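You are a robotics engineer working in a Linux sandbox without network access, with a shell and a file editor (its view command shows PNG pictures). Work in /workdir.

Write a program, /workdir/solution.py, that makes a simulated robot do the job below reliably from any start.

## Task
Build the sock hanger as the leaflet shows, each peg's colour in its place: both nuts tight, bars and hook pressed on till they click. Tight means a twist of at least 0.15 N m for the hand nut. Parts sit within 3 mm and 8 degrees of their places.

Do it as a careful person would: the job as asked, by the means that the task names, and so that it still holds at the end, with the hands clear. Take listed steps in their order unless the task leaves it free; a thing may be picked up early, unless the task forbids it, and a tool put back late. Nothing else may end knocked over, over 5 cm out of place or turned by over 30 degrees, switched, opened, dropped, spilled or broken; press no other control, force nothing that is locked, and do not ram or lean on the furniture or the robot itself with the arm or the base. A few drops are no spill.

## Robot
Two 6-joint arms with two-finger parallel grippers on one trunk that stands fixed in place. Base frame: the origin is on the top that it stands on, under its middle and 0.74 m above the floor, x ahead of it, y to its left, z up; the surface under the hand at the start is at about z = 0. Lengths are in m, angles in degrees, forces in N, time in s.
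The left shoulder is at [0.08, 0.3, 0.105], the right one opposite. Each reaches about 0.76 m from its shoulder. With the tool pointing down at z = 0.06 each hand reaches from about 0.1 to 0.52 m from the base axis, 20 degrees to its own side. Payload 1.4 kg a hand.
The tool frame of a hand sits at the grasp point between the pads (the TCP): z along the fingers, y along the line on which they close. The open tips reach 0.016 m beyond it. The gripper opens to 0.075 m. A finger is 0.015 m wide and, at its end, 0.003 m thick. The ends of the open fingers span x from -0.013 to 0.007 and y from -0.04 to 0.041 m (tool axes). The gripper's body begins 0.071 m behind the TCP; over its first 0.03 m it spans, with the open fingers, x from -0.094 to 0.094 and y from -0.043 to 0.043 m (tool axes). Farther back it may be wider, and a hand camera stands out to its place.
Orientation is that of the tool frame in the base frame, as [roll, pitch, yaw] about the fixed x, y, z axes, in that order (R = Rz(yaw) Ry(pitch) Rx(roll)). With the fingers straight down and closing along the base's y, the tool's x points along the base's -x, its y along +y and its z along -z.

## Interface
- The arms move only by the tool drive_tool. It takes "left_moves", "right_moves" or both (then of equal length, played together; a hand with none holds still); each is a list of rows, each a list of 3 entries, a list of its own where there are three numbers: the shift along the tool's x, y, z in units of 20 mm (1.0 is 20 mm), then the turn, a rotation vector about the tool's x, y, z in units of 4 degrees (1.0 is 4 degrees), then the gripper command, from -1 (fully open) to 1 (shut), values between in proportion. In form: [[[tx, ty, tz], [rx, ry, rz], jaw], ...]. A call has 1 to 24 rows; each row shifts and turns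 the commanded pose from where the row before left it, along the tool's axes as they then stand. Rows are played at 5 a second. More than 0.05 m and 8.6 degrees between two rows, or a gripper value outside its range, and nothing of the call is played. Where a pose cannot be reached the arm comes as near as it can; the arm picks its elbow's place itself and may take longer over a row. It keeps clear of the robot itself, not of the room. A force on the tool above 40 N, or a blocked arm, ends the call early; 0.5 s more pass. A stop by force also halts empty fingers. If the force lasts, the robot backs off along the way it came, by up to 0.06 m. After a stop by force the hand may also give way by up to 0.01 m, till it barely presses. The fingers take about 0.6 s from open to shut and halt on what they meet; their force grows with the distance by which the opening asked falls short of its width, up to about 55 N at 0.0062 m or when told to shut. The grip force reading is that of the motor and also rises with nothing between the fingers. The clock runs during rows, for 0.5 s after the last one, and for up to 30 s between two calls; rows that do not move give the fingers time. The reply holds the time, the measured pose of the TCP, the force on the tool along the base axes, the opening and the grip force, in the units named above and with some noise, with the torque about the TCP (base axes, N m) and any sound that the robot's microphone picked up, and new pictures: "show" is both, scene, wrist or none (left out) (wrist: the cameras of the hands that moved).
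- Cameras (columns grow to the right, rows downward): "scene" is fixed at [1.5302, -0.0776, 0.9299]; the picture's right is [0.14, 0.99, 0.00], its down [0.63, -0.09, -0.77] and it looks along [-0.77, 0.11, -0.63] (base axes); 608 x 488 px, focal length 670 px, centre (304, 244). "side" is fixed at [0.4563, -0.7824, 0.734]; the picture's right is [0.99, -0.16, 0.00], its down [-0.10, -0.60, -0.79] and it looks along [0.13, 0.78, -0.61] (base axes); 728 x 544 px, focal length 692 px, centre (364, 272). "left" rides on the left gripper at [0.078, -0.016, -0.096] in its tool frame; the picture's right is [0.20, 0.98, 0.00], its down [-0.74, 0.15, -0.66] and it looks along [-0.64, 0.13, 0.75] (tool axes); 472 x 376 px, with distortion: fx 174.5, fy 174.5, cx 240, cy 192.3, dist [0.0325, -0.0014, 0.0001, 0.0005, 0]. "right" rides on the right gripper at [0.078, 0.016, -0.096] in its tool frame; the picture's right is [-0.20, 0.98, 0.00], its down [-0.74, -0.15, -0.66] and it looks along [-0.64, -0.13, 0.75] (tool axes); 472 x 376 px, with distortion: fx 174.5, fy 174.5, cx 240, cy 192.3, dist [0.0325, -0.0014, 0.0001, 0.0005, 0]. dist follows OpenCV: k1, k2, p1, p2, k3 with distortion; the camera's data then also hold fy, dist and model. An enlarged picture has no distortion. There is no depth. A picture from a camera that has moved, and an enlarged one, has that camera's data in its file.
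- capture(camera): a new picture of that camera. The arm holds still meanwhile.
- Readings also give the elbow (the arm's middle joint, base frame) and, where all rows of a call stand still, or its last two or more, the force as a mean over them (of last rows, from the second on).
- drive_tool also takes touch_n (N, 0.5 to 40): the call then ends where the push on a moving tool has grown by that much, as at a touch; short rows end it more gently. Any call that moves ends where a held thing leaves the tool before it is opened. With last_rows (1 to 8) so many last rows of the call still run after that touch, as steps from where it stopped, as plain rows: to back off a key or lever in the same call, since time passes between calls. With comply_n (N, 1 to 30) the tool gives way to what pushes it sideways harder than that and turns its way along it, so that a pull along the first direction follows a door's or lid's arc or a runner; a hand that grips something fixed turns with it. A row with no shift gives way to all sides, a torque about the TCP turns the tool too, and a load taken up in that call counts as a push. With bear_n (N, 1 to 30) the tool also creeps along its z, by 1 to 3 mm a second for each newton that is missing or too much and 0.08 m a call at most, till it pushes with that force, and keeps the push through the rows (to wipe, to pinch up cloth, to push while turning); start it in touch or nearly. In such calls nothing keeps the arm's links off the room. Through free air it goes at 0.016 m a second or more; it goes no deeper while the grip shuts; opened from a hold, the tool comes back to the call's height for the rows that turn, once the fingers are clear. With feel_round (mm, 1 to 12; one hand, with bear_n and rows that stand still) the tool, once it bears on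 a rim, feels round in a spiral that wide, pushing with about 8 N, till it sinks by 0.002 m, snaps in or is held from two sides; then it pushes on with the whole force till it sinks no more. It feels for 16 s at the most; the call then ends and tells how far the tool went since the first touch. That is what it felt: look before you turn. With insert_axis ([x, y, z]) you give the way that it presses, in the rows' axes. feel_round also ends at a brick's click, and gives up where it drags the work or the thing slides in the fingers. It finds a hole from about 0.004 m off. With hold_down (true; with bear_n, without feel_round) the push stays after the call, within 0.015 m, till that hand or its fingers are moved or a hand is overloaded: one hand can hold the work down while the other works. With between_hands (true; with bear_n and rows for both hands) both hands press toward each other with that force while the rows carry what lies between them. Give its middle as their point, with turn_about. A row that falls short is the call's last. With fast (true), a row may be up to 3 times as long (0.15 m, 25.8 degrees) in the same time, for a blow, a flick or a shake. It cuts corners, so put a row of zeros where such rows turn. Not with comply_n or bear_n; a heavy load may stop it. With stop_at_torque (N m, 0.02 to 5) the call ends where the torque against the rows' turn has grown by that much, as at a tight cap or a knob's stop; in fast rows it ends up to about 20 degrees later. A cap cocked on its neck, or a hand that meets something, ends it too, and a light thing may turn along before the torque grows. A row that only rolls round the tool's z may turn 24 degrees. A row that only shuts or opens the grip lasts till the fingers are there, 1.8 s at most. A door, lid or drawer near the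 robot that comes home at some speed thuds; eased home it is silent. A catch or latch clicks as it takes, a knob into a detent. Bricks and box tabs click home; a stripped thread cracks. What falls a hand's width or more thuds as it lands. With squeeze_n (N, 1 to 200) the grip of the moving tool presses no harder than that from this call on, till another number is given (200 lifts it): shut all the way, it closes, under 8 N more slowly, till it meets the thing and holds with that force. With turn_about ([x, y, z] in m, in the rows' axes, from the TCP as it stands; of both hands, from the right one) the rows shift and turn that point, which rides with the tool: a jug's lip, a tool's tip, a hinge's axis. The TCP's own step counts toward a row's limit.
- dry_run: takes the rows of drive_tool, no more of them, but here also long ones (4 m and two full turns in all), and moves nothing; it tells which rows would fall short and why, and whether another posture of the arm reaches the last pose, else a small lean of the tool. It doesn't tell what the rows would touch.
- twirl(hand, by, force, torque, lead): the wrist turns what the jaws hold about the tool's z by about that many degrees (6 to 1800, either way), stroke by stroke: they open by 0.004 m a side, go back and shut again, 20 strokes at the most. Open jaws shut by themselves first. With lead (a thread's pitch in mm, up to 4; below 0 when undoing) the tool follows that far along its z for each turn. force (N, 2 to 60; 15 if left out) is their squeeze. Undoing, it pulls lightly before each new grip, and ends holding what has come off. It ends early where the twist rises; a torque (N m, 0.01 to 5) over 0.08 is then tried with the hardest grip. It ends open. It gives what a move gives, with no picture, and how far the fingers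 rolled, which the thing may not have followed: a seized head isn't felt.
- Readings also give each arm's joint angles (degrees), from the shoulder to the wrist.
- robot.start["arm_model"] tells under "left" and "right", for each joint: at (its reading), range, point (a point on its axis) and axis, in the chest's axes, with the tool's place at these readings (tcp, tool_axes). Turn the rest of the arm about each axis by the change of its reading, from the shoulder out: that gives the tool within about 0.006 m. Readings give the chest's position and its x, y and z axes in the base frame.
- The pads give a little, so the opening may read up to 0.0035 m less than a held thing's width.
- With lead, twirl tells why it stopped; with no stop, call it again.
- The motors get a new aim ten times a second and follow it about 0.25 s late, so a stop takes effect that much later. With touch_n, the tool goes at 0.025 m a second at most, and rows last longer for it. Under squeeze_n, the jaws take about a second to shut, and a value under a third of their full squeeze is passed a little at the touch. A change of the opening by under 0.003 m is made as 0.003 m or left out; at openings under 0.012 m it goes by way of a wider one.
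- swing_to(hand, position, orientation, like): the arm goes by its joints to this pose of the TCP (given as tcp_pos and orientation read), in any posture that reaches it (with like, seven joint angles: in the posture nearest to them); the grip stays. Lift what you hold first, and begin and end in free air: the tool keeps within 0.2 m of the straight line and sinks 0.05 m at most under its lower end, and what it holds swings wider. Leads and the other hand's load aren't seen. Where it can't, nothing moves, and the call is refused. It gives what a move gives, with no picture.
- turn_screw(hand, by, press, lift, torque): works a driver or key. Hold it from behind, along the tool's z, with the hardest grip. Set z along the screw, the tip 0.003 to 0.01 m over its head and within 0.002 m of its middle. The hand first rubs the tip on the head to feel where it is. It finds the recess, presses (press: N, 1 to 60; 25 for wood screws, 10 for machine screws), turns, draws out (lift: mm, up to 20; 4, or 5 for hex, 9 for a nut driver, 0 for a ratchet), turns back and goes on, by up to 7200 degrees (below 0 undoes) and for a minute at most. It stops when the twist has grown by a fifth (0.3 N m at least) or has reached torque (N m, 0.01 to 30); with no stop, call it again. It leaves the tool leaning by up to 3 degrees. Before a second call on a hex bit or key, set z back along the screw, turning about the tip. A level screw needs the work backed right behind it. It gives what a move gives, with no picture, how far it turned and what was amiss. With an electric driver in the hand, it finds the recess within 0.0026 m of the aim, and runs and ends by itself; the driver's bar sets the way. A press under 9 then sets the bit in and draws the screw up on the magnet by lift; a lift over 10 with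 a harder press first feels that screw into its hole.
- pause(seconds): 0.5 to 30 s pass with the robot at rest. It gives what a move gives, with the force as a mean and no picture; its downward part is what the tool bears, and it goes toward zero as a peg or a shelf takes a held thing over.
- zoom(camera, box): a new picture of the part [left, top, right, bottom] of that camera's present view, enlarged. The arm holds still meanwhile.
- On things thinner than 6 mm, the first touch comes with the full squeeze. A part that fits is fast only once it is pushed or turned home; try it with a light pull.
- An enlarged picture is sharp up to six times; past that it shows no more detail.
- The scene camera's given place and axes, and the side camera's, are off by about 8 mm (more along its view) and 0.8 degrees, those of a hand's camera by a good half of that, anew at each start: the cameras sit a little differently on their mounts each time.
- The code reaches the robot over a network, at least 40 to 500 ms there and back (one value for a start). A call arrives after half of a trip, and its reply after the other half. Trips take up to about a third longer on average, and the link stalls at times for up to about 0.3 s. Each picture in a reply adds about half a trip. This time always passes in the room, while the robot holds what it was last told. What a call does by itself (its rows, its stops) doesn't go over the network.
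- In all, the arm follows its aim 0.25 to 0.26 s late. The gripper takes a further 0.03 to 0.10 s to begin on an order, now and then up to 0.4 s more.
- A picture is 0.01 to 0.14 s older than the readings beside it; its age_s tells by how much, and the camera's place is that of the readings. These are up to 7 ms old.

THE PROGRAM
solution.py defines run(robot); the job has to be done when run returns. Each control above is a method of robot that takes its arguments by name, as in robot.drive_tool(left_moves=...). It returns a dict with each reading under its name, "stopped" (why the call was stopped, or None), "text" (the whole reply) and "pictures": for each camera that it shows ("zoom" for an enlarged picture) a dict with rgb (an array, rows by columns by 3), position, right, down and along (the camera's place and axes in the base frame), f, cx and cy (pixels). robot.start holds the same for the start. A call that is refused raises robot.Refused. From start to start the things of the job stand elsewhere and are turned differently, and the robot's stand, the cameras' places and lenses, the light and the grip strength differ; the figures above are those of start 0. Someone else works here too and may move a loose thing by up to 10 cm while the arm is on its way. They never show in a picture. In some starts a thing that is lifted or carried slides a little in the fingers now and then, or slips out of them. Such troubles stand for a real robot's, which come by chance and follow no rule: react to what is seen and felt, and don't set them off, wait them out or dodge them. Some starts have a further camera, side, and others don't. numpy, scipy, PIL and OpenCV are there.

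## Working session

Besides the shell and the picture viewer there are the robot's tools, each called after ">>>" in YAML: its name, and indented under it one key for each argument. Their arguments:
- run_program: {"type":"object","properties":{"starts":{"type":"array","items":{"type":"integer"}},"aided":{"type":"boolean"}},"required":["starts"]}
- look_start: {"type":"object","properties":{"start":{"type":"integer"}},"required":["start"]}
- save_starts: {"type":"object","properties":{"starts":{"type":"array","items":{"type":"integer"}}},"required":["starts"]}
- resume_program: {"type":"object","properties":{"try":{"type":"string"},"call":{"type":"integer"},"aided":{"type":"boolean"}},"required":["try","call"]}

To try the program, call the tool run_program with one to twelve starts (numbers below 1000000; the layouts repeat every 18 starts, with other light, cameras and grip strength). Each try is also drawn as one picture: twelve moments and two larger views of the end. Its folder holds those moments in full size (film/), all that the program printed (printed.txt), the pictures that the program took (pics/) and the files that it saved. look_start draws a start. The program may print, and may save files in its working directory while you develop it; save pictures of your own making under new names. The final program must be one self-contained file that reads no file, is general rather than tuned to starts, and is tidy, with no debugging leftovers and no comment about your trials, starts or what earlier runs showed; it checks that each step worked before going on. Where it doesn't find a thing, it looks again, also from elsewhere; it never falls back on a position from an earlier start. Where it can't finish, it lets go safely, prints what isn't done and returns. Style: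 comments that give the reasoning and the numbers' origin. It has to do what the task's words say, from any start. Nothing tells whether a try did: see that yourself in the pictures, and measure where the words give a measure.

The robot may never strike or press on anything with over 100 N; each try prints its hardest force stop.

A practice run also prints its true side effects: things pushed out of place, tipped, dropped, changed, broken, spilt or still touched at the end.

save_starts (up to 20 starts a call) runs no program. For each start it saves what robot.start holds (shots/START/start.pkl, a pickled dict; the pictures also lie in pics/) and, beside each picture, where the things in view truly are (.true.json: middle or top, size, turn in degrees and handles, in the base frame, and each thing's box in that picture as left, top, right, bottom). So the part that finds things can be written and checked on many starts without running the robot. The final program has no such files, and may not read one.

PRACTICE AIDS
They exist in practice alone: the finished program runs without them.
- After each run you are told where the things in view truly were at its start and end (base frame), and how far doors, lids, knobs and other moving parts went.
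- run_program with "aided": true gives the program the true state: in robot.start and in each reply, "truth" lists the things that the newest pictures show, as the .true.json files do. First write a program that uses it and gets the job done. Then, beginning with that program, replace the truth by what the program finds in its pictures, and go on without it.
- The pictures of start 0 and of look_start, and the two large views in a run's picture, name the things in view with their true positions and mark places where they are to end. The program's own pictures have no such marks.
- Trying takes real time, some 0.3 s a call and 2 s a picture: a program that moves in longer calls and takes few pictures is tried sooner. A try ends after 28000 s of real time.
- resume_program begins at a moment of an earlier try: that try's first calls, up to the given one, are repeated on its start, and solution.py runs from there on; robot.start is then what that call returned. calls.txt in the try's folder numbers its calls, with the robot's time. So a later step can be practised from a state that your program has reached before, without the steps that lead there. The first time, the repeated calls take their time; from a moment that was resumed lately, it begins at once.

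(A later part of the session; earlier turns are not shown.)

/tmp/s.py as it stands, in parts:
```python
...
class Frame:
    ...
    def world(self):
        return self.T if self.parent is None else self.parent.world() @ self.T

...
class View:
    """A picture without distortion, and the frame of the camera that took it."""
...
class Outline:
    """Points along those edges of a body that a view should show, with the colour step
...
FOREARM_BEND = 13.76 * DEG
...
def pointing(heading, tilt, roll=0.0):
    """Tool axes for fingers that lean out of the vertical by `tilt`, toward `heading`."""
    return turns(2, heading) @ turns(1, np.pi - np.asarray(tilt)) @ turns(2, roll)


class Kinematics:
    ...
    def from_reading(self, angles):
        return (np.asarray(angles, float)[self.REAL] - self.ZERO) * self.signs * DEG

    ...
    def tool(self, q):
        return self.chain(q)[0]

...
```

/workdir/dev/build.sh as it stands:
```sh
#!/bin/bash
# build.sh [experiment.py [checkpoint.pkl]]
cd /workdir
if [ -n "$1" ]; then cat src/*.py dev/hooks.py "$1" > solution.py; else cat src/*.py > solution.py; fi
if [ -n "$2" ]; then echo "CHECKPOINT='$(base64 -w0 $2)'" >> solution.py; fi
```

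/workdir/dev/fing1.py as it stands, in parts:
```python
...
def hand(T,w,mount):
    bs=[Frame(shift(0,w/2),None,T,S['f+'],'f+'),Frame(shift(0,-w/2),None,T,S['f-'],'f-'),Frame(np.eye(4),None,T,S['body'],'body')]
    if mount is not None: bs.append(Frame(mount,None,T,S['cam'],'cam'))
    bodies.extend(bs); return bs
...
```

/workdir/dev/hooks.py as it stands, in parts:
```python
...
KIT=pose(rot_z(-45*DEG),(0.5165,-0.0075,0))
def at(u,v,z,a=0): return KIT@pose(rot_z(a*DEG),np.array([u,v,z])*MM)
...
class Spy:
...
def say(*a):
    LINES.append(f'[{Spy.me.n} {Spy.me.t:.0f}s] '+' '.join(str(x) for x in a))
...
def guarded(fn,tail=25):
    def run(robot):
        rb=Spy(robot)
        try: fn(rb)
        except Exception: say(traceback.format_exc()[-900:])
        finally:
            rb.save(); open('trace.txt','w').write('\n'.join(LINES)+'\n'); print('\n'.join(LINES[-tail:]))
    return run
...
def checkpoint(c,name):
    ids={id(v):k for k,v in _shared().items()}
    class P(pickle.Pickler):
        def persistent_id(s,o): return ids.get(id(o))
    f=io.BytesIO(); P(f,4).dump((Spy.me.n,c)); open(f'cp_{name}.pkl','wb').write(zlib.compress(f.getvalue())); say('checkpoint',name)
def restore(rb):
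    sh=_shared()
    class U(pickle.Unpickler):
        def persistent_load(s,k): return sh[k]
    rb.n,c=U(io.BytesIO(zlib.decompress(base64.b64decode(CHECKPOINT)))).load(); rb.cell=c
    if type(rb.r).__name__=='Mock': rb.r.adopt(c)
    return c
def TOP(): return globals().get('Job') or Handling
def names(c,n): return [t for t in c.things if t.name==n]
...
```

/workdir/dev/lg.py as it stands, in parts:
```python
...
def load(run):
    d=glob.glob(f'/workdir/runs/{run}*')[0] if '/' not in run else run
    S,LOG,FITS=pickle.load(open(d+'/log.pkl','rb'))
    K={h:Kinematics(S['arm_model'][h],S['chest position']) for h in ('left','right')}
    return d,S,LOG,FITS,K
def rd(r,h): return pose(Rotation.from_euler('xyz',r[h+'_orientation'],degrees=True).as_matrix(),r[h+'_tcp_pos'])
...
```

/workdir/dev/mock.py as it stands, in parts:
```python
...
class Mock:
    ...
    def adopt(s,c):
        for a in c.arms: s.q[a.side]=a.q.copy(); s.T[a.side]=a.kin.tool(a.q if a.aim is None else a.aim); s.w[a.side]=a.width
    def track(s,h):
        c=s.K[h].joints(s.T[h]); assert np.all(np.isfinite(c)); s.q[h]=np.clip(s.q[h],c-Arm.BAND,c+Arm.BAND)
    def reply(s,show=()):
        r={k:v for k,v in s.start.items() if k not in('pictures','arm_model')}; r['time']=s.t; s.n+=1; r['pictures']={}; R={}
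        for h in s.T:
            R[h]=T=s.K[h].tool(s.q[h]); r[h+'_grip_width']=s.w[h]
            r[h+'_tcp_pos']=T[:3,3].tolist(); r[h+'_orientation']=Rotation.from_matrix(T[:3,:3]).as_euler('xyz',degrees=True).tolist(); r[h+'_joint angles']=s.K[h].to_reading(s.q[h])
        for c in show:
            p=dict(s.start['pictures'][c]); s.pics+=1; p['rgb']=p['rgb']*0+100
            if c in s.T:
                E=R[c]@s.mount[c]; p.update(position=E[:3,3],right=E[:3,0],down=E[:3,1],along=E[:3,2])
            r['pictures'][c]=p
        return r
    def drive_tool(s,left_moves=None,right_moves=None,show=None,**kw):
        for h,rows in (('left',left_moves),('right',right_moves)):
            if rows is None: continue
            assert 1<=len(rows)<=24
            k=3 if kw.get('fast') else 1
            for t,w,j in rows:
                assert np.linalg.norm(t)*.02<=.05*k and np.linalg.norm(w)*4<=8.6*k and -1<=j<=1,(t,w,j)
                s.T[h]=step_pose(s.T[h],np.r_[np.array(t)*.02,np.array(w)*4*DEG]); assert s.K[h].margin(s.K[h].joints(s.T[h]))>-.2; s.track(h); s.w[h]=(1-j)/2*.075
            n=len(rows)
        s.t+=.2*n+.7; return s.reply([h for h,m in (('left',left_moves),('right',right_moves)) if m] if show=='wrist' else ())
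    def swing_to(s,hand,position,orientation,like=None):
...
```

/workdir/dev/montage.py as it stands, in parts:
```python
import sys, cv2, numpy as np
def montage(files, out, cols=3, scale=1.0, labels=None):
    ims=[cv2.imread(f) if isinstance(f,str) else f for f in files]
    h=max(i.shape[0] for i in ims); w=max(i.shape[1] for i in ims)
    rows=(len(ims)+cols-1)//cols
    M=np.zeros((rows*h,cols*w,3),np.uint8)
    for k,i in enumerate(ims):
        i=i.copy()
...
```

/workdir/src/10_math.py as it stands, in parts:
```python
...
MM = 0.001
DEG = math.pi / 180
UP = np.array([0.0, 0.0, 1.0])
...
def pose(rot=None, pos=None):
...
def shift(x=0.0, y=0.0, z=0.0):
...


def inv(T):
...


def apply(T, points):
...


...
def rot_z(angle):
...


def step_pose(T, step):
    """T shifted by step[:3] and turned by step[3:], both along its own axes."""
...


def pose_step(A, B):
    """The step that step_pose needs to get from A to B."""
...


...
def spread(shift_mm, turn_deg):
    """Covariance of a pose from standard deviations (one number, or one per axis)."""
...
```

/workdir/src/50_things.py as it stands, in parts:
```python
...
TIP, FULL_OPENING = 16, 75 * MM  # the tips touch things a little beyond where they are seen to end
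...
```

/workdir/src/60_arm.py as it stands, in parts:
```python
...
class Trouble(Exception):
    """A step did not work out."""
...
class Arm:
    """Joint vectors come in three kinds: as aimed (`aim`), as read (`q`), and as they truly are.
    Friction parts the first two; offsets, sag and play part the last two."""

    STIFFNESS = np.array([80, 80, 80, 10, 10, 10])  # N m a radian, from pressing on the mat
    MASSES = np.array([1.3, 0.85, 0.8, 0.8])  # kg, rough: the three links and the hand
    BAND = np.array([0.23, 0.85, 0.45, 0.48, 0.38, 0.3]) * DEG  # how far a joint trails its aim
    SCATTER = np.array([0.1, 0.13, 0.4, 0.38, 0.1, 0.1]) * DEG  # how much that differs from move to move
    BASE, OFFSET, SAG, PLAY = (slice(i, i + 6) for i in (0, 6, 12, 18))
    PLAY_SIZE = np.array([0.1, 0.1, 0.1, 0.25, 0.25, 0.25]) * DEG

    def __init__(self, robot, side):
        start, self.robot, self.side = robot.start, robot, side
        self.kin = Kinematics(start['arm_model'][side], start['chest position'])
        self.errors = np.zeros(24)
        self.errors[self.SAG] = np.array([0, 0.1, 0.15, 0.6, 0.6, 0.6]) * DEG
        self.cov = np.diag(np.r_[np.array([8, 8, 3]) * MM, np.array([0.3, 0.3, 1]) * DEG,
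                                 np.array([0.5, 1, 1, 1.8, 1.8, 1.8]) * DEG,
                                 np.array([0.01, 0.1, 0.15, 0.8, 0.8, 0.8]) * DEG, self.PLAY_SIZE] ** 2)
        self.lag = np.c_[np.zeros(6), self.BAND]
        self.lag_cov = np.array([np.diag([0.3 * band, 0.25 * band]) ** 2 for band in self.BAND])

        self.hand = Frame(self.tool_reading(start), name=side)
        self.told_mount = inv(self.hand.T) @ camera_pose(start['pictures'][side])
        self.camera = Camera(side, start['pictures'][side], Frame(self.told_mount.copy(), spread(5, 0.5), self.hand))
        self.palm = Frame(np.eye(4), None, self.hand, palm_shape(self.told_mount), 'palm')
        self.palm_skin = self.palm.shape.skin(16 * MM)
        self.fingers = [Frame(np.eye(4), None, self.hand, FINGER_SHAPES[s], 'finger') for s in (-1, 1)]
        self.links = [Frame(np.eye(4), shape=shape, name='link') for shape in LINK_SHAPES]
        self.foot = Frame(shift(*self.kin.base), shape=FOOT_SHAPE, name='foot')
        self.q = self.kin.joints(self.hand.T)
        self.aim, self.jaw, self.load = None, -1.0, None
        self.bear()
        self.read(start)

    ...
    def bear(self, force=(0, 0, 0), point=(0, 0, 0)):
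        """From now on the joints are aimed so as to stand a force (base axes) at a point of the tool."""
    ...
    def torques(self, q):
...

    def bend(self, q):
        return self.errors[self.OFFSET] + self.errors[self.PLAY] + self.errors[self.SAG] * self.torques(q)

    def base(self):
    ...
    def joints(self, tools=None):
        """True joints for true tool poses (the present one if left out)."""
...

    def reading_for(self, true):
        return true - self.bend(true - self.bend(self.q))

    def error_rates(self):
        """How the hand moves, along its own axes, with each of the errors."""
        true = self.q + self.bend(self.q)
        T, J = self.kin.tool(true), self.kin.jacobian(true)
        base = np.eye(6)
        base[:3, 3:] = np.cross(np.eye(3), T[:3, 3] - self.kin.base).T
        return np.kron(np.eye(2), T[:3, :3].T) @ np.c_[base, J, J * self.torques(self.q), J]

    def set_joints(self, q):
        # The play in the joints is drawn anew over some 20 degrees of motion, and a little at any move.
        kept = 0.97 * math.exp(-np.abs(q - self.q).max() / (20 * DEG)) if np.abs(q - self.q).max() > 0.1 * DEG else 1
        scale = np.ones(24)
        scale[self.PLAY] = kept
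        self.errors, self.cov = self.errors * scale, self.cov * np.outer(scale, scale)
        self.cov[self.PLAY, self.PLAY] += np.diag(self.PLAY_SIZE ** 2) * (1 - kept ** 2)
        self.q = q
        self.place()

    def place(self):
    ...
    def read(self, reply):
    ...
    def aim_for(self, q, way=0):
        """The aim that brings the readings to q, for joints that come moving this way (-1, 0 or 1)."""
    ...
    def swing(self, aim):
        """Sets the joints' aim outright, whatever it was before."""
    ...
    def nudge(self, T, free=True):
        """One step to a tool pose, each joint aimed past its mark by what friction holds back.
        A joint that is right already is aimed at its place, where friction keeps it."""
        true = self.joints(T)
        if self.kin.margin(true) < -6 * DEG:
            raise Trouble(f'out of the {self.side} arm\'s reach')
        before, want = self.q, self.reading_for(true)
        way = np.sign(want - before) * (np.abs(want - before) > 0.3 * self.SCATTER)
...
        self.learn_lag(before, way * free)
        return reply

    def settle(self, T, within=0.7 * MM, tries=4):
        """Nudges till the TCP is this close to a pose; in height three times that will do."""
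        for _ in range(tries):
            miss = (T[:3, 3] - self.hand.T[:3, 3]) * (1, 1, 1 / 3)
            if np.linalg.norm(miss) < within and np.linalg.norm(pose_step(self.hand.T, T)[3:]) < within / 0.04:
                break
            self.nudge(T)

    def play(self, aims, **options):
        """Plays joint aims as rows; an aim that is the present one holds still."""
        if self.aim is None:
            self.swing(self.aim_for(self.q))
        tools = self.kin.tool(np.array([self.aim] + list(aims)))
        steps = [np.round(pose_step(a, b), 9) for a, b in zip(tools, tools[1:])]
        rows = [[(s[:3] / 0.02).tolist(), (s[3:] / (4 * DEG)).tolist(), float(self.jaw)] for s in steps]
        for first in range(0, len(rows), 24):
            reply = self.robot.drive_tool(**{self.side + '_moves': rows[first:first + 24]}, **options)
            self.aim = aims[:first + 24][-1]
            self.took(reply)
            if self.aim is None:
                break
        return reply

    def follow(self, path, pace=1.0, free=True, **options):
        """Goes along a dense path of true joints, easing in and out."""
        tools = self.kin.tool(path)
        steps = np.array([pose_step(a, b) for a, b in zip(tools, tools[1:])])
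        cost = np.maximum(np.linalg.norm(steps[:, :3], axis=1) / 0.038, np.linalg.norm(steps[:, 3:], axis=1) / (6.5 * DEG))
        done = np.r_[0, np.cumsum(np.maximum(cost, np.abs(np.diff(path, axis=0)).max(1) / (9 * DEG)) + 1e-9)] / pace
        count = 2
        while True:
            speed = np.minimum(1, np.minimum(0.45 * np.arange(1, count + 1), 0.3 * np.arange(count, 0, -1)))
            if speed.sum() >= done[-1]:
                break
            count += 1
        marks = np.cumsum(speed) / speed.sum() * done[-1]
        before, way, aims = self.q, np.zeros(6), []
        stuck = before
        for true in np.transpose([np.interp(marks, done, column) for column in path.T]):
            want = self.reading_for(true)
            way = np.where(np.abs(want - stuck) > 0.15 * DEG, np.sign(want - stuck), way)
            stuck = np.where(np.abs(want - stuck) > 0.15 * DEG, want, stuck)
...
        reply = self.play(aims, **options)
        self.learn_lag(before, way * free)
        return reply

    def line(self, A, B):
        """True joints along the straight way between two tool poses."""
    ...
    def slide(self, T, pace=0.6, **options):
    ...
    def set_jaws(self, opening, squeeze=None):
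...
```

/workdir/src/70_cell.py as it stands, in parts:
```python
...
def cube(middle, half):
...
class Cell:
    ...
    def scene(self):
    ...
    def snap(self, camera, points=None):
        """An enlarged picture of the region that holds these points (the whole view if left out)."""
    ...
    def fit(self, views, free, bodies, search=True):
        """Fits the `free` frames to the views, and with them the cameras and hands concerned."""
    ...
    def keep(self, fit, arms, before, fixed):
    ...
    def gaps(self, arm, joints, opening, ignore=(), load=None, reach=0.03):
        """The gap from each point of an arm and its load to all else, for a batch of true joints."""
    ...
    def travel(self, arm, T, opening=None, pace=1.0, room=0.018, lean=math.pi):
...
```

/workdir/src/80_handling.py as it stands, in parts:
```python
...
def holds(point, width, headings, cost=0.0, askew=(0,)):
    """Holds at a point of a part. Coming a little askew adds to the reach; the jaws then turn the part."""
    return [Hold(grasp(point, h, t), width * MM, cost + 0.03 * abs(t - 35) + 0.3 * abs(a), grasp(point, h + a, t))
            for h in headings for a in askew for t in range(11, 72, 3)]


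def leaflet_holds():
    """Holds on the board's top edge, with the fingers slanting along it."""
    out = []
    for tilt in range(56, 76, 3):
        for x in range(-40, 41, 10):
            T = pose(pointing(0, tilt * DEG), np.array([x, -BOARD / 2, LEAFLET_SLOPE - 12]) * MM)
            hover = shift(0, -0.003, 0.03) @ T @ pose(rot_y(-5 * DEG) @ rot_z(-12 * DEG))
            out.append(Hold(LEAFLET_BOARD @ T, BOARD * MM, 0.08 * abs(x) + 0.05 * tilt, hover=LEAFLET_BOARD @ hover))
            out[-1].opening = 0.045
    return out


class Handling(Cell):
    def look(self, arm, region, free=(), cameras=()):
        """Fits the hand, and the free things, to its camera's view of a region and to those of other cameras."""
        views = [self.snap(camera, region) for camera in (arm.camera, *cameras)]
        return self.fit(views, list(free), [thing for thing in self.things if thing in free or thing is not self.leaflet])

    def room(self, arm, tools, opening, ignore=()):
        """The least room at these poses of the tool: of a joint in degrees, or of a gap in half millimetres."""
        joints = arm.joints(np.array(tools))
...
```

```bash
cd /workdir && cat > dev/an17.py <<'E'
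exec(open('/workdir/dev/lg.py').read())
d,S,LOG,FITS,K=load('017')
byn={e[0]:e for e in LOG}
D={}
for h in ('right','left'):
    rows=[]
    for F in FITS:
        if F['note'].get('phase')!='rand' or F['free'][0][0]!=h: continue
        e=byn[F['n']-1]; q=K[h].joints(rd(e[3],h)); aim=K[h].from_reading(e[2]['like']); T=F['arms'][h][1]
        rows.append((q,aim,T,F['free'][0][2]))
    q,aim,T,sd=map(np.array,zip(*rows)); tq=K[h].joints(T); e=(tq-q)/DEG; e-=e.mean(0)
    D[h]=(q,aim,T)
    Tr=K[h].tool(q+(tq-q).mean(0)); dp=(T-Tr)[:,:3,3]@KIT[:3,:3]*1e3
    print(h,'q',q.mean(0)/DEG,'fit sd',sd.mean(0)*MMD,'\n joint err sd',e.std(0),'pos sd',dp.std(0))
    lag=(aim-q)/DEG; dq=np.diff(q,axis=0)/DEG
    print(' corr with lag',np.array([np.corrcoef(e[:,j],lag[:,j])[0,1] for j in range(6)]),'slope',np.array([np.polyfit(lag[:,j],e[:,j],1)[0] for j in range(6)]))
    print(' corr with q',np.array([np.corrcoef(e[:,j],q[:,j])[0,1] for j in range(6)]))
    print(np.c_[e,dp,lag][:14])
E
python3 dev/an17.py
```

```text
right q [ 20.72  35.    61.15  40.28 -14.91 -13.23] fit sd [0.13 0.14 0.24 0.08 0.1  0.05] 
 joint err sd [0.12 0.12 0.26 0.19 0.09 0.04] pos sd [1.18 0.43 0.65]
 corr with lag [-0.85  0.08  0.56  0.46 -0.33 -0.53] slope [-0.46  0.01  0.21  0.12 -0.07 -0.04]
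 corr with q [-0.44  0.55  0.76  0.59 -0.29 -0.22]
[[ 0.12 -0.14  0.4  -0.22 -0.14  0.03 -1.73  0.   -0.81 -0.22 -0.85  0.32 -0.47 -0.55 -0.45]
 [-0.07  0.04 -0.19  0.16 -0.02 -0.01  0.58 -0.22  0.56  0.26  0.62  0.27  0.13  0.37  0.52]
 [ 0.09 -0.03  0.08 -0.07 -0.01  0.02 -0.86  0.31 -0.08 -0.2  -0.66 -0.17  0.52 -0.16 -0.26]
 [-0.13  0.12 -0.08  0.08 -0.09 -0.02  0.98 -0.34 -0.79  0.29 -0.97  0.36 -0.38  0.43  0.43]
 [ 0.08 -0.07  0.07 -0.06  0.1  -0.04 -0.4   0.14  0.36 -0.02  1.34 -1.34  0.04 -0.25  0.47]
 [-0.14 -0.04  0.1  -0.17 -0.1   0.04  1.08 -0.16  0.1   0.13  0.74 -0.69  0.63  0.52 -0.49]
 [ 0.04  0.26 -0.67  0.53  0.09 -0.    0.01  0.26  0.76 -0.19  1.2  -1.64  1.6  -0.24 -0.51]
 [ 0.18  0.12 -0.1   0.04 -0.07  0.04 -1.77  0.9  -0.53 -0.12 -0.77 -0.12  0.19  0.61 -0.69]
 [-0.14  0.1  -0.05  0.01  0.06 -0.02  1.46 -0.35 -0.65  0.25 -1.22  0.83 -1.09 -0.4   0.31]
 [ 0.18  0.02 -0.19  0.14  0.05  0.06 -1.56  0.65  0.78 -0.22  1.1  -0.68  0.47 -0.38 -0.49]
 [-0.11 -0.09  0.13 -0.13  0.01 -0.01  1.04 -0.42  0.25  0.37 -1.65  0.78 -1.23  0.37  0.4 ]
 [-0.1  -0.04  0.07 -0.03  0.16  0.02  1.29 -0.61 -0.06  0.18 -0.96 -0.42  0.35 -0.26 -0.25]
 [ 0.16 -0.15  0.25 -0.17 -0.01  0.01 -1.59  0.34  0.15 -0.28  0.81 -0.22  0.53 -0.31 -0.27]
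 [-0.13  0.21 -0.44  0.18 -0.04 -0.03  1.43  0.31  0.48  0.2   0.89 -0.92 -0.57  0.31  0.74]]
left q [-21.08  10.43  91.5   38.42  10.75  16.9 ] fit sd [0.09 0.13 0.2  0.04 0.04 0.05] 
 joint err sd [0.14 0.06 0.08 0.08 0.07 0.06] pos sd [0.44 0.96 0.51]
 corr with lag [-0.79 -0.47  0.47 -0.02 -0.32 -0.49] slope [-0.54 -0.03  0.06 -0.   -0.06 -0.13]
 corr with q [-0.72 -0.47  0.12 -0.01 -0.67 -0.6 ]
[[ 0.19 -0.06 -0.02 -0.02  0.05  0.06 -0.41  1.31  0.63 -0.07  1.02 -0.9   0.84 -0.05 -0.21]
 [-0.16  0.06 -0.11  0.14 -0.12  0.01  0.26 -0.85 -0.04  0.16  0.61  0.5  -0.55  0.18 -0.32]
 [ 0.22 -0.02 -0.02  0.06  0.12  0.11 -0.63  1.22  0.23 -0.13 -1.25  0.58 -0.77  0.28  0.04]
 [-0.11 -0.08 -0.01 -0.04 -0.02 -0.08  0.39 -0.73  0.67  0.06  0.72 -0.77  0.68 -0.6   0.27]
 [ 0.15  0.02  0.07 -0.03  0.01  0.04 -0.5   1.02 -0.49 -0.22 -1.12  0.38 -0.3  -0.07 -0.14]
 [-0.08 -0.05  0.12 -0.12  0.03 -0.06  0.24 -0.73 -0.15 -0.05 -1.06  0.84 -0.96 -0.5  -0.27]
 [ 0.08 -0.08  0.04 -0.02 -0.09  0.04 -0.46  0.77  0.28 -0.25  0.95 -0.86  0.83  0.06 -0.22]
 [-0.19  0.03  0.05 -0.02 -0.09 -0.14  0.35 -1.23 -0.6   0.23 -1.12  0.25 -0.48  0.29  0.07]
 [ 0.11 -0.01 -0.14  0.1   0.01  0.06 -0.2   0.87  0.77 -0.31  1.15 -1.03  1.08 -0.37 -0.15]
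 [-0.04  0.06 -0.03  0.03 -0.08 -0.09  0.1  -0.14 -0.33  0.14 -1.27  0.82 -0.94  0.19  0.44]
 [-0.18 -0.03 -0.06 -0.02 -0.   -0.04  0.79 -1.16  0.67  0.11  0.67 -0.44  0.29 -0.57 -0.28]
 [ 0.07 -0.02 -0.03 -0.01 -0.14  0.   -0.21  0.91  0.28 -0.27  0.61 -0.73 -0.27  0.43 -0.12]
 [ 0.15  0.06  0.06 -0.1   0.14  0.07 -0.1   0.82 -0.56 -0.19 -0.9   0.23  0.82 -0.37 -0.3 ]
 [-0.17 -0.01 -0.13  0.18 -0.02 -0.02  0.3  -1.22  0.6   0.25  0.8  -0.98 -0.12  0.34 -0.23]]
```

```bash
cd /workdir && cat >> dev/an17.py <<'E'
print('-----')
for h,(q,aim,T) in D.items():
    tq=K[h].joints(T); e=(tq-q)/DEG; e-=e.mean(0); dq=np.diff(q,axis=0)/DEG
    for j in (0,4,5):
        print(h,j,'dq',dq[:,j]); print('       e ',e[1:,j])
    for j in range(6):
        best=[]
        for b in (0,.03,.06,.09,.12,.15,.18,.22,.3):
            p=0;P=[]
            for x in dq[:,j]: p=np.clip(p-x,-b,b); P.append(p)
            best.append(np.std(e[1:,j]-P))
        print(j,np.round(best,3))
E
python3 dev/an17.py | sed -n '/-----/,$p'
```

```text
-----
right 0 dq [ 1.97 -1.17  0.55 -0.2   0.21 -0.17 -0.4   0.38 -0.86  0.81  0.13 -0.69  0.33 -0.19  0.54  0.34 -0.32  0.98 -0.44]
       e  [-0.07  0.09 -0.13  0.08 -0.14  0.04  0.18 -0.14  0.18 -0.11 -0.1   0.16 -0.13  0.03 -0.15 -0.16  0.13  0.01  0.1 ]
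right 4 dq [ 4.18 -3.77  2.08 -1.61  0.6  -1.72  1.12 -0.26 -1.9   2.72 -0.74 -0.67  1.68 -1.03  0.88 -0.19 -0.31  1.48 -0.13]
       e  [-0.02 -0.01 -0.09  0.1  -0.1   0.09 -0.07  0.06  0.05  0.01  0.16 -0.01 -0.04  0.08 -0.1   0.01  0.1   0.06 -0.14]
right 5 dq [ 1.37 -1.16  0.57  1.08 -0.2  -0.23 -0.18  0.14 -1.04  0.32 -0.55 -0.29  1.32 -1.92  0.77  1.34  0.19  0.3  -1.53]
       e  [-0.01  0.02 -0.02 -0.04  0.04 -0.    0.04 -0.02  0.06 -0.01  0.02  0.01 -0.03  0.07 -0.08 -0.03 -0.    0.02 -0.06]
0 [0.12 0.1  0.07 0.06 0.04 0.05 0.06 0.09 0.15]
1 [0.12 0.12 0.13 0.15 0.17 0.19 0.21 0.24 0.3 ]
2 [0.25 0.26 0.27 0.29 0.3  0.32 0.34 0.37 0.44]
3 [0.19 0.19 0.2  0.21 0.23 0.25 0.27 0.3  0.36]
4 [0.08 0.07 0.07 0.08 0.09 0.1  0.13 0.16 0.23]
5 [0.04 0.03 0.05 0.07 0.1  0.13 0.15 0.19 0.25]
left 0 dq [ 1.09 -0.72  0.33 -0.36  0.28 -0.26  1.36 -0.73  0.05  0.67 -0.29 -1.66  1.16  0.29 -0.99  0.56 -0.36  0.02  0.24]
       e  [-0.16  0.22 -0.11  0.15 -0.08  0.08 -0.19  0.11 -0.04 -0.18  0.07  0.15 -0.17 -0.2   0.13 -0.15  0.14  0.13 -0.09]
left 4 dq [ 0.95 -0.35 -0.12 -0.07 -1.2   0.62  2.76 -1.6   0.19 -0.52  1.14 -3.09  1.76  0.44 -1.41  1.11 -2.14  0.37  1.69]
       e  [-0.12  0.12 -0.02  0.01  0.03 -0.09 -0.09  0.01 -0.08 -0.   -0.14  0.14 -0.02 -0.03  0.08  0.01  0.04  0.07  0.03]
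left 5 dq [-0.13 -0.51  0.84 -0.17 -0.09 -0.23  1.93 -0.99  1.21 -0.21 -0.17 -1.13 -0.08  1.12 -1.26 -0.31 -0.03 -0.12 -0.36]
       e  [ 0.01  0.11 -0.08  0.04 -0.06  0.04 -0.14  0.06 -0.09 -0.04  0.    0.07 -0.02 -0.07  0.06 -0.   -0.05  0.06  0.03]
0 [0.14 0.11 0.09 0.07 0.05 0.04 0.05 0.07 0.14]
1 [0.06 0.06 0.07 0.09 0.11 0.13 0.16 0.2  0.26]
2 [0.09 0.1  0.12 0.14 0.16 0.18 0.21 0.25 0.32]
3 [0.08 0.08 0.09 0.11 0.13 0.15 0.17 0.2  0.27]
4 [0.07 0.06 0.06 0.07 0.1  0.12 0.15 0.18 0.23]
5 [0.06 0.05 0.04 0.05 0.07 0.08 0.1  0.13 0.2 ]
```

```bash
cd /workdir && python3 - <<'E'
import cv2,sys
sys.path.insert(0,'dev')
from montage import montage
ims=[cv2.imread(f'runs/016_start2/film/{f}') for f in ('04_86s.png','08_97s.png')]
print(ims[0].shape)
h,w=ims[0].shape[:2]
montage([cv2.resize(i[int(h*.36):int(h*.72),int(w*.25):int(w*.6)],None,fx=3.3,fy=3.3,interpolation=cv2.INTER_CUBIC) for i in ims],'view/a.png',2,1)
E
```

```text
(400, 640, 3)
```

View /workdir/view/a.png

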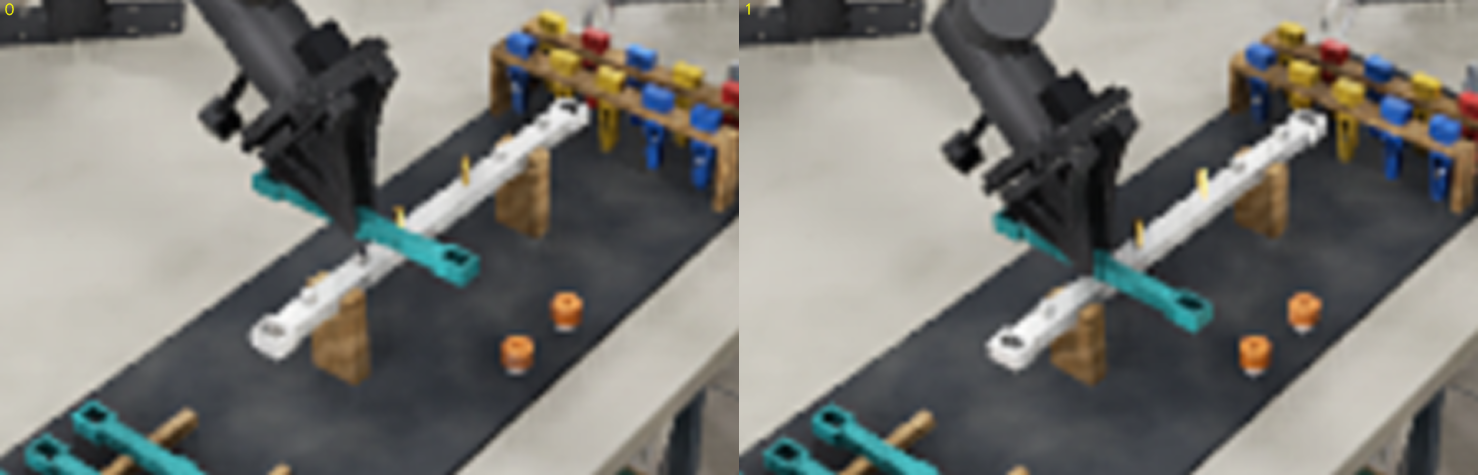

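```bash
cd /workdir && python3 - <<'E'
import cv2,sys,numpy as np
a,b=[cv2.imread(f'runs/016_start2/film/{f}') for f in ('04_86s.png','08_97s.png')]
d=np.clip(128+2*(b.astype(int)-a),0,255).astype(np.uint8)
cv2.imwrite('view/a.png',cv2.resize(np.hstack([b[120:380,110:440],d[120:380,110:440]]),None,fx=2.2,fy=2.2,interpolation=cv2.INTER_CUBIC))
E
```

```text
(no output)
```

View /workdir/view/a.png

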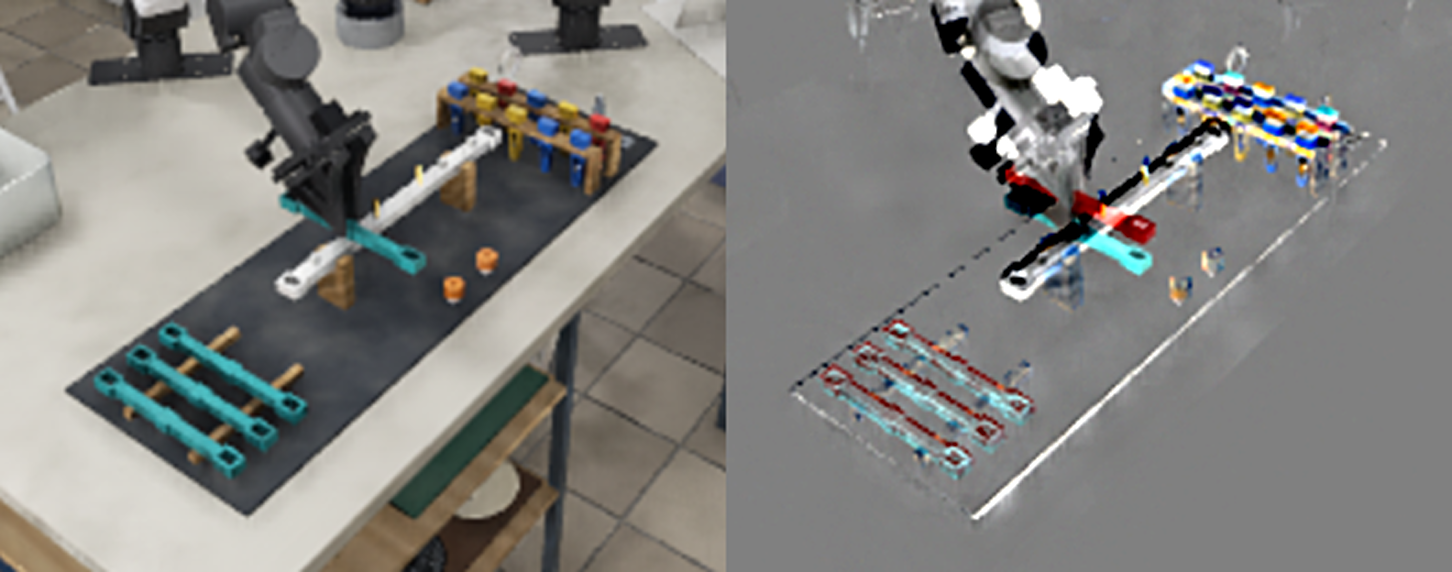

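```bash
cd /workdir
python3 - <<'E'
p='src/60_arm.py'; s=open(p).read()
s=s.replace("""    BASE, OFFSET, SAG, PLAY = (slice(i, i + 6) for i in (0, 6, 12, 18))
    PLAY_SIZE = np.array([0.1, 0.1, 0.1, 0.25, 0.25, 0.25]) * DEG
""","""    BASE, OFFSET, SAG, SLACK, PLAY = (slice(i, i + 6) for i in range(0, 30, 6))
    SLACK_SIZE = np.array([0.135, 0.01, 0.01, 0.01, 0.06, 0.05]) * DEG  # weight takes it up in the middle joints
    PLAY_SIZE = np.array([0.1, 0.15, 0.2, 0.3, 0.25, 0.25]) * DEG
""")
s=s.replace("""        self.errors = np.zeros(24)
""","""        self.errors, self.slack = np.zeros(30), np.zeros(6)
        self.errors[self.SLACK] = self.SLACK_SIZE
""")
s=s.replace("np.array([0.01, 0.1, 0.15, 0.8, 0.8, 0.8]) * DEG, self.PLAY_SIZE]","np.array([0.01, 0.1, 0.15, 0.8, 0.8, 0.8]) * DEG, 0.5 * self.SLACK_SIZE, self.PLAY_SIZE]")
s=s.replace("""    def bend(self, q):
        return self.errors[self.OFFSET] + self.errors[self.PLAY] + self.errors[self.SAG] * self.torques(q)
""","""    def bend(self, q, way=0):
        \"\"\"True joints less read ones. In its gear's slack a joint lags the way that it last went.\"\"\"
        return (self.errors[self.OFFSET] + self.errors[self.PLAY] + self.errors[self.SAG] * self.torques(q)
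                - self.errors[self.SLACK] * np.where(way, way, self.slack))
""")
s=s.replace("""    def reading_for(self, true):
        return true - self.bend(true - self.bend(self.q))""","""    def reading_for(self, true, way=0):
        return true - self.bend(true - self.bend(self.q), way)""")
s=s.replace("np.c_[base, J, J * self.torques(self.q), J]","np.c_[base, J, J * self.torques(self.q), -J * self.slack, J]")
s=s.replace("scale = np.ones(24)","scale = np.ones(30)")
s=s.replace("""        self.q = q
        self.place()
""","""        self.slack = np.clip(self.slack + (q - self.q) / self.SLACK_SIZE, -1, 1)
        self.q = q
        self.place()
""")
s=s.replace("""        before, want = self.q, self.reading_for(true)
        way = np.sign(want - before) * (np.abs(want - before) > 0.3 * self.SCATTER)
        reply = self.swing(self.aim_for(want, way))
""","""        before, step = self.q, self.reading_for(true) - self.q
        way = np.sign(step) * (np.abs(step) > 0.3 * self.SCATTER)
        reply = self.swing(self.aim_for(self.reading_for(true, way), way))
""")
i=s.index("    def settle("); j=s.index("    def play(")
s=s[:i]+'''    def settle(self, T, within=1.5 * MM, tries=6):
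        """Nudges till the TCP is this close to a pose along each axis; every step scatters a little."""
        for _ in range(tries):
            turn = np.linalg.norm(pose_step(self.hand.T, T)[3:])
            if np.all(np.abs(T[:3, 3] - self.hand.T[:3, 3]) < within) and turn < 1.5 * DEG:
                break
            self.nudge(T)

'''+s[j:]
s=s.replace("""            aims.append(np.clip(self.aim_for(want, way), self.kin.low, self.kin.high))
        reply = self.play(aims, **options)
""","""            aims.append(np.clip(self.aim_for(self.reading_for(true, way), way), self.kin.low, self.kin.high))
        reply = self.play(aims, **options)
        self.slack = np.where(way, way, self.slack)
        self.place()
""")
open(p,'w').write(s)

p='src/80_handling.py'; s=open(p).read()
s=s.replace("cost + 0.03 * abs(t - 35) + 0.3 * abs(a)","cost + 0.03 * abs(t - 35) + 0.15 * abs(a)")
s=s.replace("0.08 * abs(x) + 0.05 * tilt,","0.02 * abs(x) + 0.02 * tilt,")
i=s.index("class Handling(Cell):")
s=s[:i]+'''def bar_holds():
    """Beside the hub, so that the fingers stay clear of the spine, or by an eye where the arm is too short for that."""
    return [hold for side in (-1, 1) for y, width in ((26, 12.9), (37, 12.9), (48, 12.9), (85, 19.7))
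            for hold in holds(np.array([0, side * y, 2]), width, [-side * 90], y / 60, (0, -3, 3, -6, 6))]


def peg_holds():
    point = np.array([0, 0, 2])
    return holds(point, 13.7, (-90, 90), askew=(0, -5, 5)) + holds(point, 23.6, (0, 180), askew=(0, -5, 5))


def round_holds(floor, width, headings=range(0, 360, 10)):
    return holds(np.array([0, 0, floor]), width, headings)


HOLDS = {'bar': bar_holds(), 'post': round_holds(22, 15), 'nut': round_holds(8, 22), 'leaflet': leaflet_holds(),
         'hook': round_holds(4, 22, [h + turn for h in (0, 180) for turn in range(-30, 31, 10)]),
         **dict.fromkeys(('blue', 'yellow', 'red'), peg_holds())}


class Handling(Cell):
    # --- looking

    def sight(self, camera, part):
        """How many points of a part's outline a fixed camera would show, enlarged."""
        width, height = 6 * camera.size
        picture = {'rgb': np.broadcast_to(0, (height, width, 3)), 'f': 6 * camera.f, 'cx': width / 2, 'cy': height / 2}
        return Outline(View(picture, camera.frame), part, self.scene(), 6).plain.sum()

    def look(self, arm, region, free=(), witness=None):
        """Fits the hand and the free things to its camera's view of a region, and to the view of
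        the fixed camera that shows most of the `witness`: the one lacks depth, the other detail."""
        views = [self.snap(arm.camera, region)]
        if witness is not None:
            views.append(self.snap(max(self.fixed, key=lambda camera: self.sight(camera, witness)), region))
        return self.fit(views, list(free), [thing for thing in self.things if thing in free or thing is not self.leaflet])

    # --- planning

    def strain(self, arm, tools, opening, ignore=()):
        """A cost for standing at these poses: it grows near a joint's stop, near things, and as
        the elbow straightens, where the hand's height scatters most."""
        joints = arm.joints(np.array(tools))
        margin = arm.kin.margin(joints).min()
        gap = self.gaps(arm, joints, opening, ignore, reach=0.012).min() if margin > 0 else 0
        if gap <= 0:
            return math.inf
        return (6 * DEG / margin) ** 2 + (4 * MM / gap) ** 2 + (40 * DEG / (joints[0, 2] - FOREARM_BEND)) ** 2

    def choose(self, arm, part, goals, rise, entry, choices=None):
        """The least cost, with its hold and goal, of taking a part and putting it at one of the goals.
        It has to go straight up by `rise` at the start, and straight down by `entry` at the end."""
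        best, T = (math.inf, None, None), part.world()
        choices = sorted(HOLDS[part.name] if choices is None else choices, key=lambda hold: hold.cost)
        reached = arm.kin.margin(arm.joints(shift(z=rise) @ T @ np.array([hold.reach for hold in choices]))) > 0
        for hold in np.array(choices)[reached]:
            if hold.cost + 1 > best[0]:
                break
            if part.shape.gap(apply(hold.T, arm.palm_skin)).min() < 2 * MM:
                continue
            here = hold.cost + self.strain(arm, [T @ hold.reach, T @ hold.hover], hold.opening, [part])
            for rank, goal in enumerate(goals if here < best[0] else ()):
                tools = [goal @ hold.T, goal @ hold.hover, shift(z=entry) @ goal @ hold.T]
                cost = here + self.strain(arm, tools, hold.opening, [part]) + 0.05 * rank
                if cost < best[0]:
                    best = (cost, hold, goal)
        return best

    # --- taking

    def attach(self, arm, part, hold):
        """The pads centre the part and square it up; along their faces it stays as it lay."""
        miss = pose_step(part.world() @ hold.reach, arm.hand.T) * (1, 0, 1, 0, 1, 0)
        part.T, part.parent, arm.load = inv(step_pose(hold.T, miss)), arm.hand, part

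    def detach(self, arm, parent=None):
        part, arm.load = arm.load, None
        part.T, part.parent = part.world() if parent is None else inv(parent.world()) @ part.world(), parent
        arm.bear()

    def carrying(self, arm, T):
        """The tool's pose that has the load at T."""
        return T @ inv(arm.load.T)

    def take(self, arm, part, hold, rise):
        self.travel(arm, part.world() @ hold.hover, hold.opening)
        region = cube((part.world() @ hold.T)[:3, 3], 0.06)
        part.cov = spread((2, 2, 0.5), (0.3, 0.3, 1.5))
        self.look(arm, region, [part]).keep()
        T = part.world() @ hold.reach
        arm.slide(shift(z=5 * MM) @ T)
        self.look(arm, region).keep()
        arm.settle(T)
        arm.set_jaws(0)
        if abs(arm.width + 1.7 * MM - hold.width) > 2.5 * MM:
            raise Trouble(f'the jaws did not close on the {part.name}')
        self.attach(arm, part, hold)
        arm.slide(shift(z=rise) @ arm.hand.T)

    # --- placing

    def watch(self, arm, base, point, doubt=1.0):
        """Finds the load in the hand, and the hand against the thing that it is to go on."""
        part = arm.load
        part.cov, base.cov = spread(doubt, doubt), spread((0.7, 0.4, 0.4), 0.15)
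        return self.look(arm, cube(point, 0.045), [part, base], part)

    def enter(self, arm, base, goal, entry, catch, depth):
        """Lowers the load till it is `depth` into its place; it first meets the base `entry` above
        the goal, and goes in where it comes down within `catch` (x, y) of the middle.
        The arm is so soft that a miss does no harm, and tells where the opening is not."""
        def over(height, aside=(0, 0)):
            return self.carrying(arm, base.world() @ shift(*aside, entry + height) @ goal)

        def stands():
            return (inv(base.world()) @ arm.load.world())[:3, 3] - goal[:3, 3] - entry * UP

        mouth = apply(base.world() @ goal, 0.5 * entry * UP)
        self.travel(arm, over(0.02))
        self.watch(arm, base, mouth, 2.5).keep()
        guesses, odds = self.random.normal(0, 0.6 * MM, (300, 2)), np.ones(300)

        def caught(points):
            return np.prod(1 / (1 + np.exp(np.minimum((np.abs(points[:, None] - guesses) - catch) / (0.15 * MM), 30))), 2)

        aside = np.zeros(2)
        for attempt in range(10):
            arm.nudge(over(6 * MM, aside))
            if attempt % 2 == 0:
                self.watch(arm, base, mouth).keep()
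            say('  over', stands() * 1e3, 'aside', aside * 1e3)
            arm.nudge(over(-depth, aside), free=False)
            say('  peck', stands() * 1e3, arm.force)
            if stands()[2] < -0.55 * depth:
                return
            odds *= 1.03 - caught(stands()[None, :2])[0]
            aside = guesses[np.argmax(caught(guesses) @ odds)]
        raise Trouble(f'the {arm.load.name} did not go in')

    def let_go(self, arm, hold, parent=None):
        back = arm.hand.T @ inv(hold.T) @ hold.hover
        arm.set_jaws(hold.opening)
        self.detach(arm, parent)
        arm.slide(back)

    def bear_down(self, arm, T, point, forces):
        """Pushes straight down at a point of the tool, ever harder, till something clicks."""
        for force in forces:
            arm.bear(force * UP, point)
            reply = arm.nudge(T, free=False)
            say('  push', force, (arm.hand.T - T)[:3, 3] @ KIT[:3, :3] * 1e3, arm.force, [line for line in reply['text'].split('\\n') if not line.startswith(('left', 'right', 'chest', 'time'))])
            if 'click' in reply['text'] or reply['stopped']:
                break
        arm.bear(0.4 * force * UP, point)
        arm.nudge(T, free=False)
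        arm.bear()
        arm.nudge(T, free=False)
        return 'click' in reply['text']

    def thumb(self, arm, part, point, forces):
        """Pushes on a point of a part with the tips of the shut fingers."""
        point = apply(part.world(), point)
        tips = [pose(pointing(h * DEG, t * DEG), point) @ shift(-6 * MM, 0, -TIP * MM) for h in range(0, 360, 15) for t in range(20, 61, 5)]
        T = min(tips, key=lambda T: self.strain(arm, [shift(z=z) @ T for z in (0.01, 0.025)], 0) + 2 * T[2, 2])
        self.travel(arm, shift(z=0.018) @ T, 0)
        self.look(arm, cube(point, 0.06)).keep()
        arm.nudge(shift(z=0.006) @ T)
        clicked = self.bear_down(arm, T, np.array([6, 0, TIP]) * MM, forces)
        arm.slide(shift(z=0.02) @ T)
        return clicked
'''
open(p,'w').write(s)
p='dev/hooks.py'; s=open(p).read()
s=s.replace("    if type(rb.r).__name__=='Mock'","""    for a in c.arms:
        if len(a.errors)==24:
            C=np.diag(np.r_[np.zeros(18),(.5*a.SLACK_SIZE)**2,np.zeros(6)]); ix=np.r_[0:18,24:30]; C[np.ix_(ix,ix)]=a.cov; a.cov=C; a.errors=np.r_[a.errors[:18],a.SLACK_SIZE,a.errors[18:]]; a.slack=np.zeros(6)
    c.__class__=TOP()
    if type(rb.r).__name__=='Mock'""")
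s+='''
def tilt(T): return round(math.degrees(math.acos(-T[2,2]))),round(math.degrees(math.atan2(T[1,2],T[0,2]))),(apply(T,(.006,0,.016))*1e3).round()
'''
open(p,'w').write(s)
E
cat > dev/e13.py <<'E'
def main(rb):
    c=restore(rb); L,R=c.arms; sp=c.spine
    for bar,u in zip(names(c,'bar'),(-.135,-.08,.08,.135)):
        G=[shift(u)@pose(rot_z(a)) for a in (0,math.pi)]; W=[sp.world()@g for g in G]
        cost,hold,goal=c.choose(R,bar,W,.015,.03); goal=G[[w is goal for w in W].index(True)]; say('hold',round(cost,1),tilt(hold.reach))
        c.take(R,bar,hold,.015); say('took',R.width)
        c.enter(R,sp,goal,.01,.95*MM,.009); say('in hand',pose_step(inv(hold.T),bar.T)*MMD)
        c.let_go(R,hold,sp)
        def see():
            bar.cov=spread((1,1,3),1.5); sp.cov=spread((.7,.4,.4),.15); c.look(R,cube(bar.world()[:3,3],.07),[bar,sp],bar).keep(); say('bar',pose_step(goal,bar.T)*MMD,'spine',pose_step(at(0,0,88),sp.T)*MMD)
        see(); checkpoint(c,'loose%d'%(u*1e3))
        ok=c.thumb(R,bar,(0,0,.014),(5,10,15,20,25,30)); see()
        if not ok: break
    checkpoint(c,'bars')
run=guarded(main,60)
E
dev/build.sh dev/e13.py runs/016_start2/cp_r0.pkl && python3 dev/mock.py 2 | tail -28
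```

```text
[50 0s] hold 2.4 (53, 90, array([  0., -24.,   2.]))
[52 2s] fit 0 1.00/200 right:0.0,0.0 bar:0.0,0.0(1.00/200) cpu0.0
[54 4s] fit 1 1.00/200 right:0.0,0.0 cpu0.0
[56 6s] Traceback (most recent call last):
  File "solution.py", line 1424, in run
    try: fn(rb)
         ~~^^^^
  File "solution.py", line 1495, in main
    c.take(R,bar,hold,.015); say('took',R.width)
    ~~~~~~^^^^^^^^^^^^^^^^^
  File "solution.py", line 1300, in take
    raise Trouble(f'the jaws did not close on the {part.name}')
Trouble: the jaws did not close on the bar

mock ok: calls 6 pictures 2 time 6 cpu 0.2
```

```bash
cd /workdir && python3 - <<'E'
p='dev/mock.py'; s=open(p).read()
s=s.replace("            n=len(rows)\n","""            n=len(rows); c=Spy.me.cell
            if c is not None:
                a=c.arms[h=='right']; P=apply(a.hand.T,np.c_[np.full(200,.0),np.linspace(-.02,.02,200),np.full(200,.009)])
                for t in c.things:
                    if t.name not in('tray','spine'):
                        i=np.nonzero(t.shape.gap(apply(inv(t.world()),P))<0)[0]
                        if len(i): s.w[h]=max(s.w[h],np.ptp(i)*.0002-(.0017 if t.name!='leaflet' else 0))
""")
s=s.replace("r['pictures']={}; R={}","r['pictures']={}; R={}; r['text']='click' if any(a.outer[0][2]>9 for a in getattr(Spy.me.cell,'arms',[])) else ''")
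open(p,'w').write(s)
E
python3 dev/mock.py 2 | grep -v fit | tail -32; cat /tmp/trace.txt | grep hold
```

```text
[78 25s] hold 2.8 (56, 90, array([  0., -24.,   2.]))
[85 34s] took 0.0109
[91 39s]   over [-0.15  0.06  6.12] aside [0. 0.]
[92 40s]   peck [-0.13  0.05 -8.9 ] [0.4 0.2 0.6]
[92 40s] in hand [-0.   -0.24 -0.24 -0.02  0.   -0.  ]
[96 43s] bar [-0.13  0.05  1.1   0.01  0.02  0.01] spine [0. 0. 0. 0. 0. 0.]
[96 43s] checkpoint loose-80
[100 47s]   push 5 [ -0.75 -17.51 -31.99] [0.4 0.2 0.6] ['']
[101 48s]   push 10 [ -2.47 -35.33 -43.27] [0.4 0.2 0.6] ['click']
[106 51s] bar [-0.13  0.05  1.1   0.01  0.02  0.01] spine [0. 0. 0. 0. 0. 0.]
[106 51s] hold 3.3 (56, 90, array([  0., -83.,   2.]))
[113 60s] took 0.0177
[119 65s]   over [-0.01 -0.02  5.97] aside [0. 0.]
[120 66s]   peck [ 0.01 -0.03 -9.02] [0.4 0.2 0.6]
[120 66s] in hand [-0.   -0.03 -0.02 -0.    0.    0.  ]
[124 68s] bar [ 0.01 -0.03  0.98 -0.    0.01 -0.  ] spine [0. 0. 0. 0. 0. 0.]
[124 68s] checkpoint loose80
[128 73s]   push 5 [ -6.11 -17.9  -37.22] [0.4 0.2 0.6] ['']
[129 74s]   push 10 [-13.61 -36.07 -52.37] [0.4 0.2 0.6] ['click']
[134 77s] bar [ 0.01 -0.03  0.98 -0.    0.01 -0.  ] spine [0. 0. 0. 0. 0. 0.]
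[134 77s] hold 5.2 (56, 84, array([  0., -83.,   2.]))
[141 86s] took 0.0177
[147 89s]   over [-0.01 -0.02  5.97] aside [0. 0.]
[148 91s]   peck [ 0.   -0.03 -9.02] [0.4 0.2 0.6]
[148 91s] in hand [ 0.    0.01  0.03  0.   -0.    0.  ]
[152 93s] bar [ 0.   -0.03  0.98 -0.    0.    0.  ] spine [0. 0. 0. 0. 0. 0.]
[152 93s] checkpoint loose135
[156 98s]   push 5 [ -8.32 -18.34 -41.81] [0.4 0.2 0.6] ['']
[157 99s]   push 10 [-17.14 -37.65 -60.82] [0.4 0.2 0.6] ['click']
[162 102s] bar [ 0.   -0.03  0.98 -0.    0.    0.  ] spine [0. 0. 0. 0. 0. 0.]
[162 102s] checkpoint bars
mock ok: calls 112 pictures 44 time 103 cpu 3.7
[50 0s] hold 2.4 (53, 90, array([  0., -24.,   2.]))
[78 25s] hold 2.8 (56, 90, array([  0., -24.,   2.]))
[106 51s] hold 3.3 (56, 90, array([  0., -83.,   2.]))
[134 77s] hold 5.2 (56, 84, array([  0., -83.,   2.]))
```

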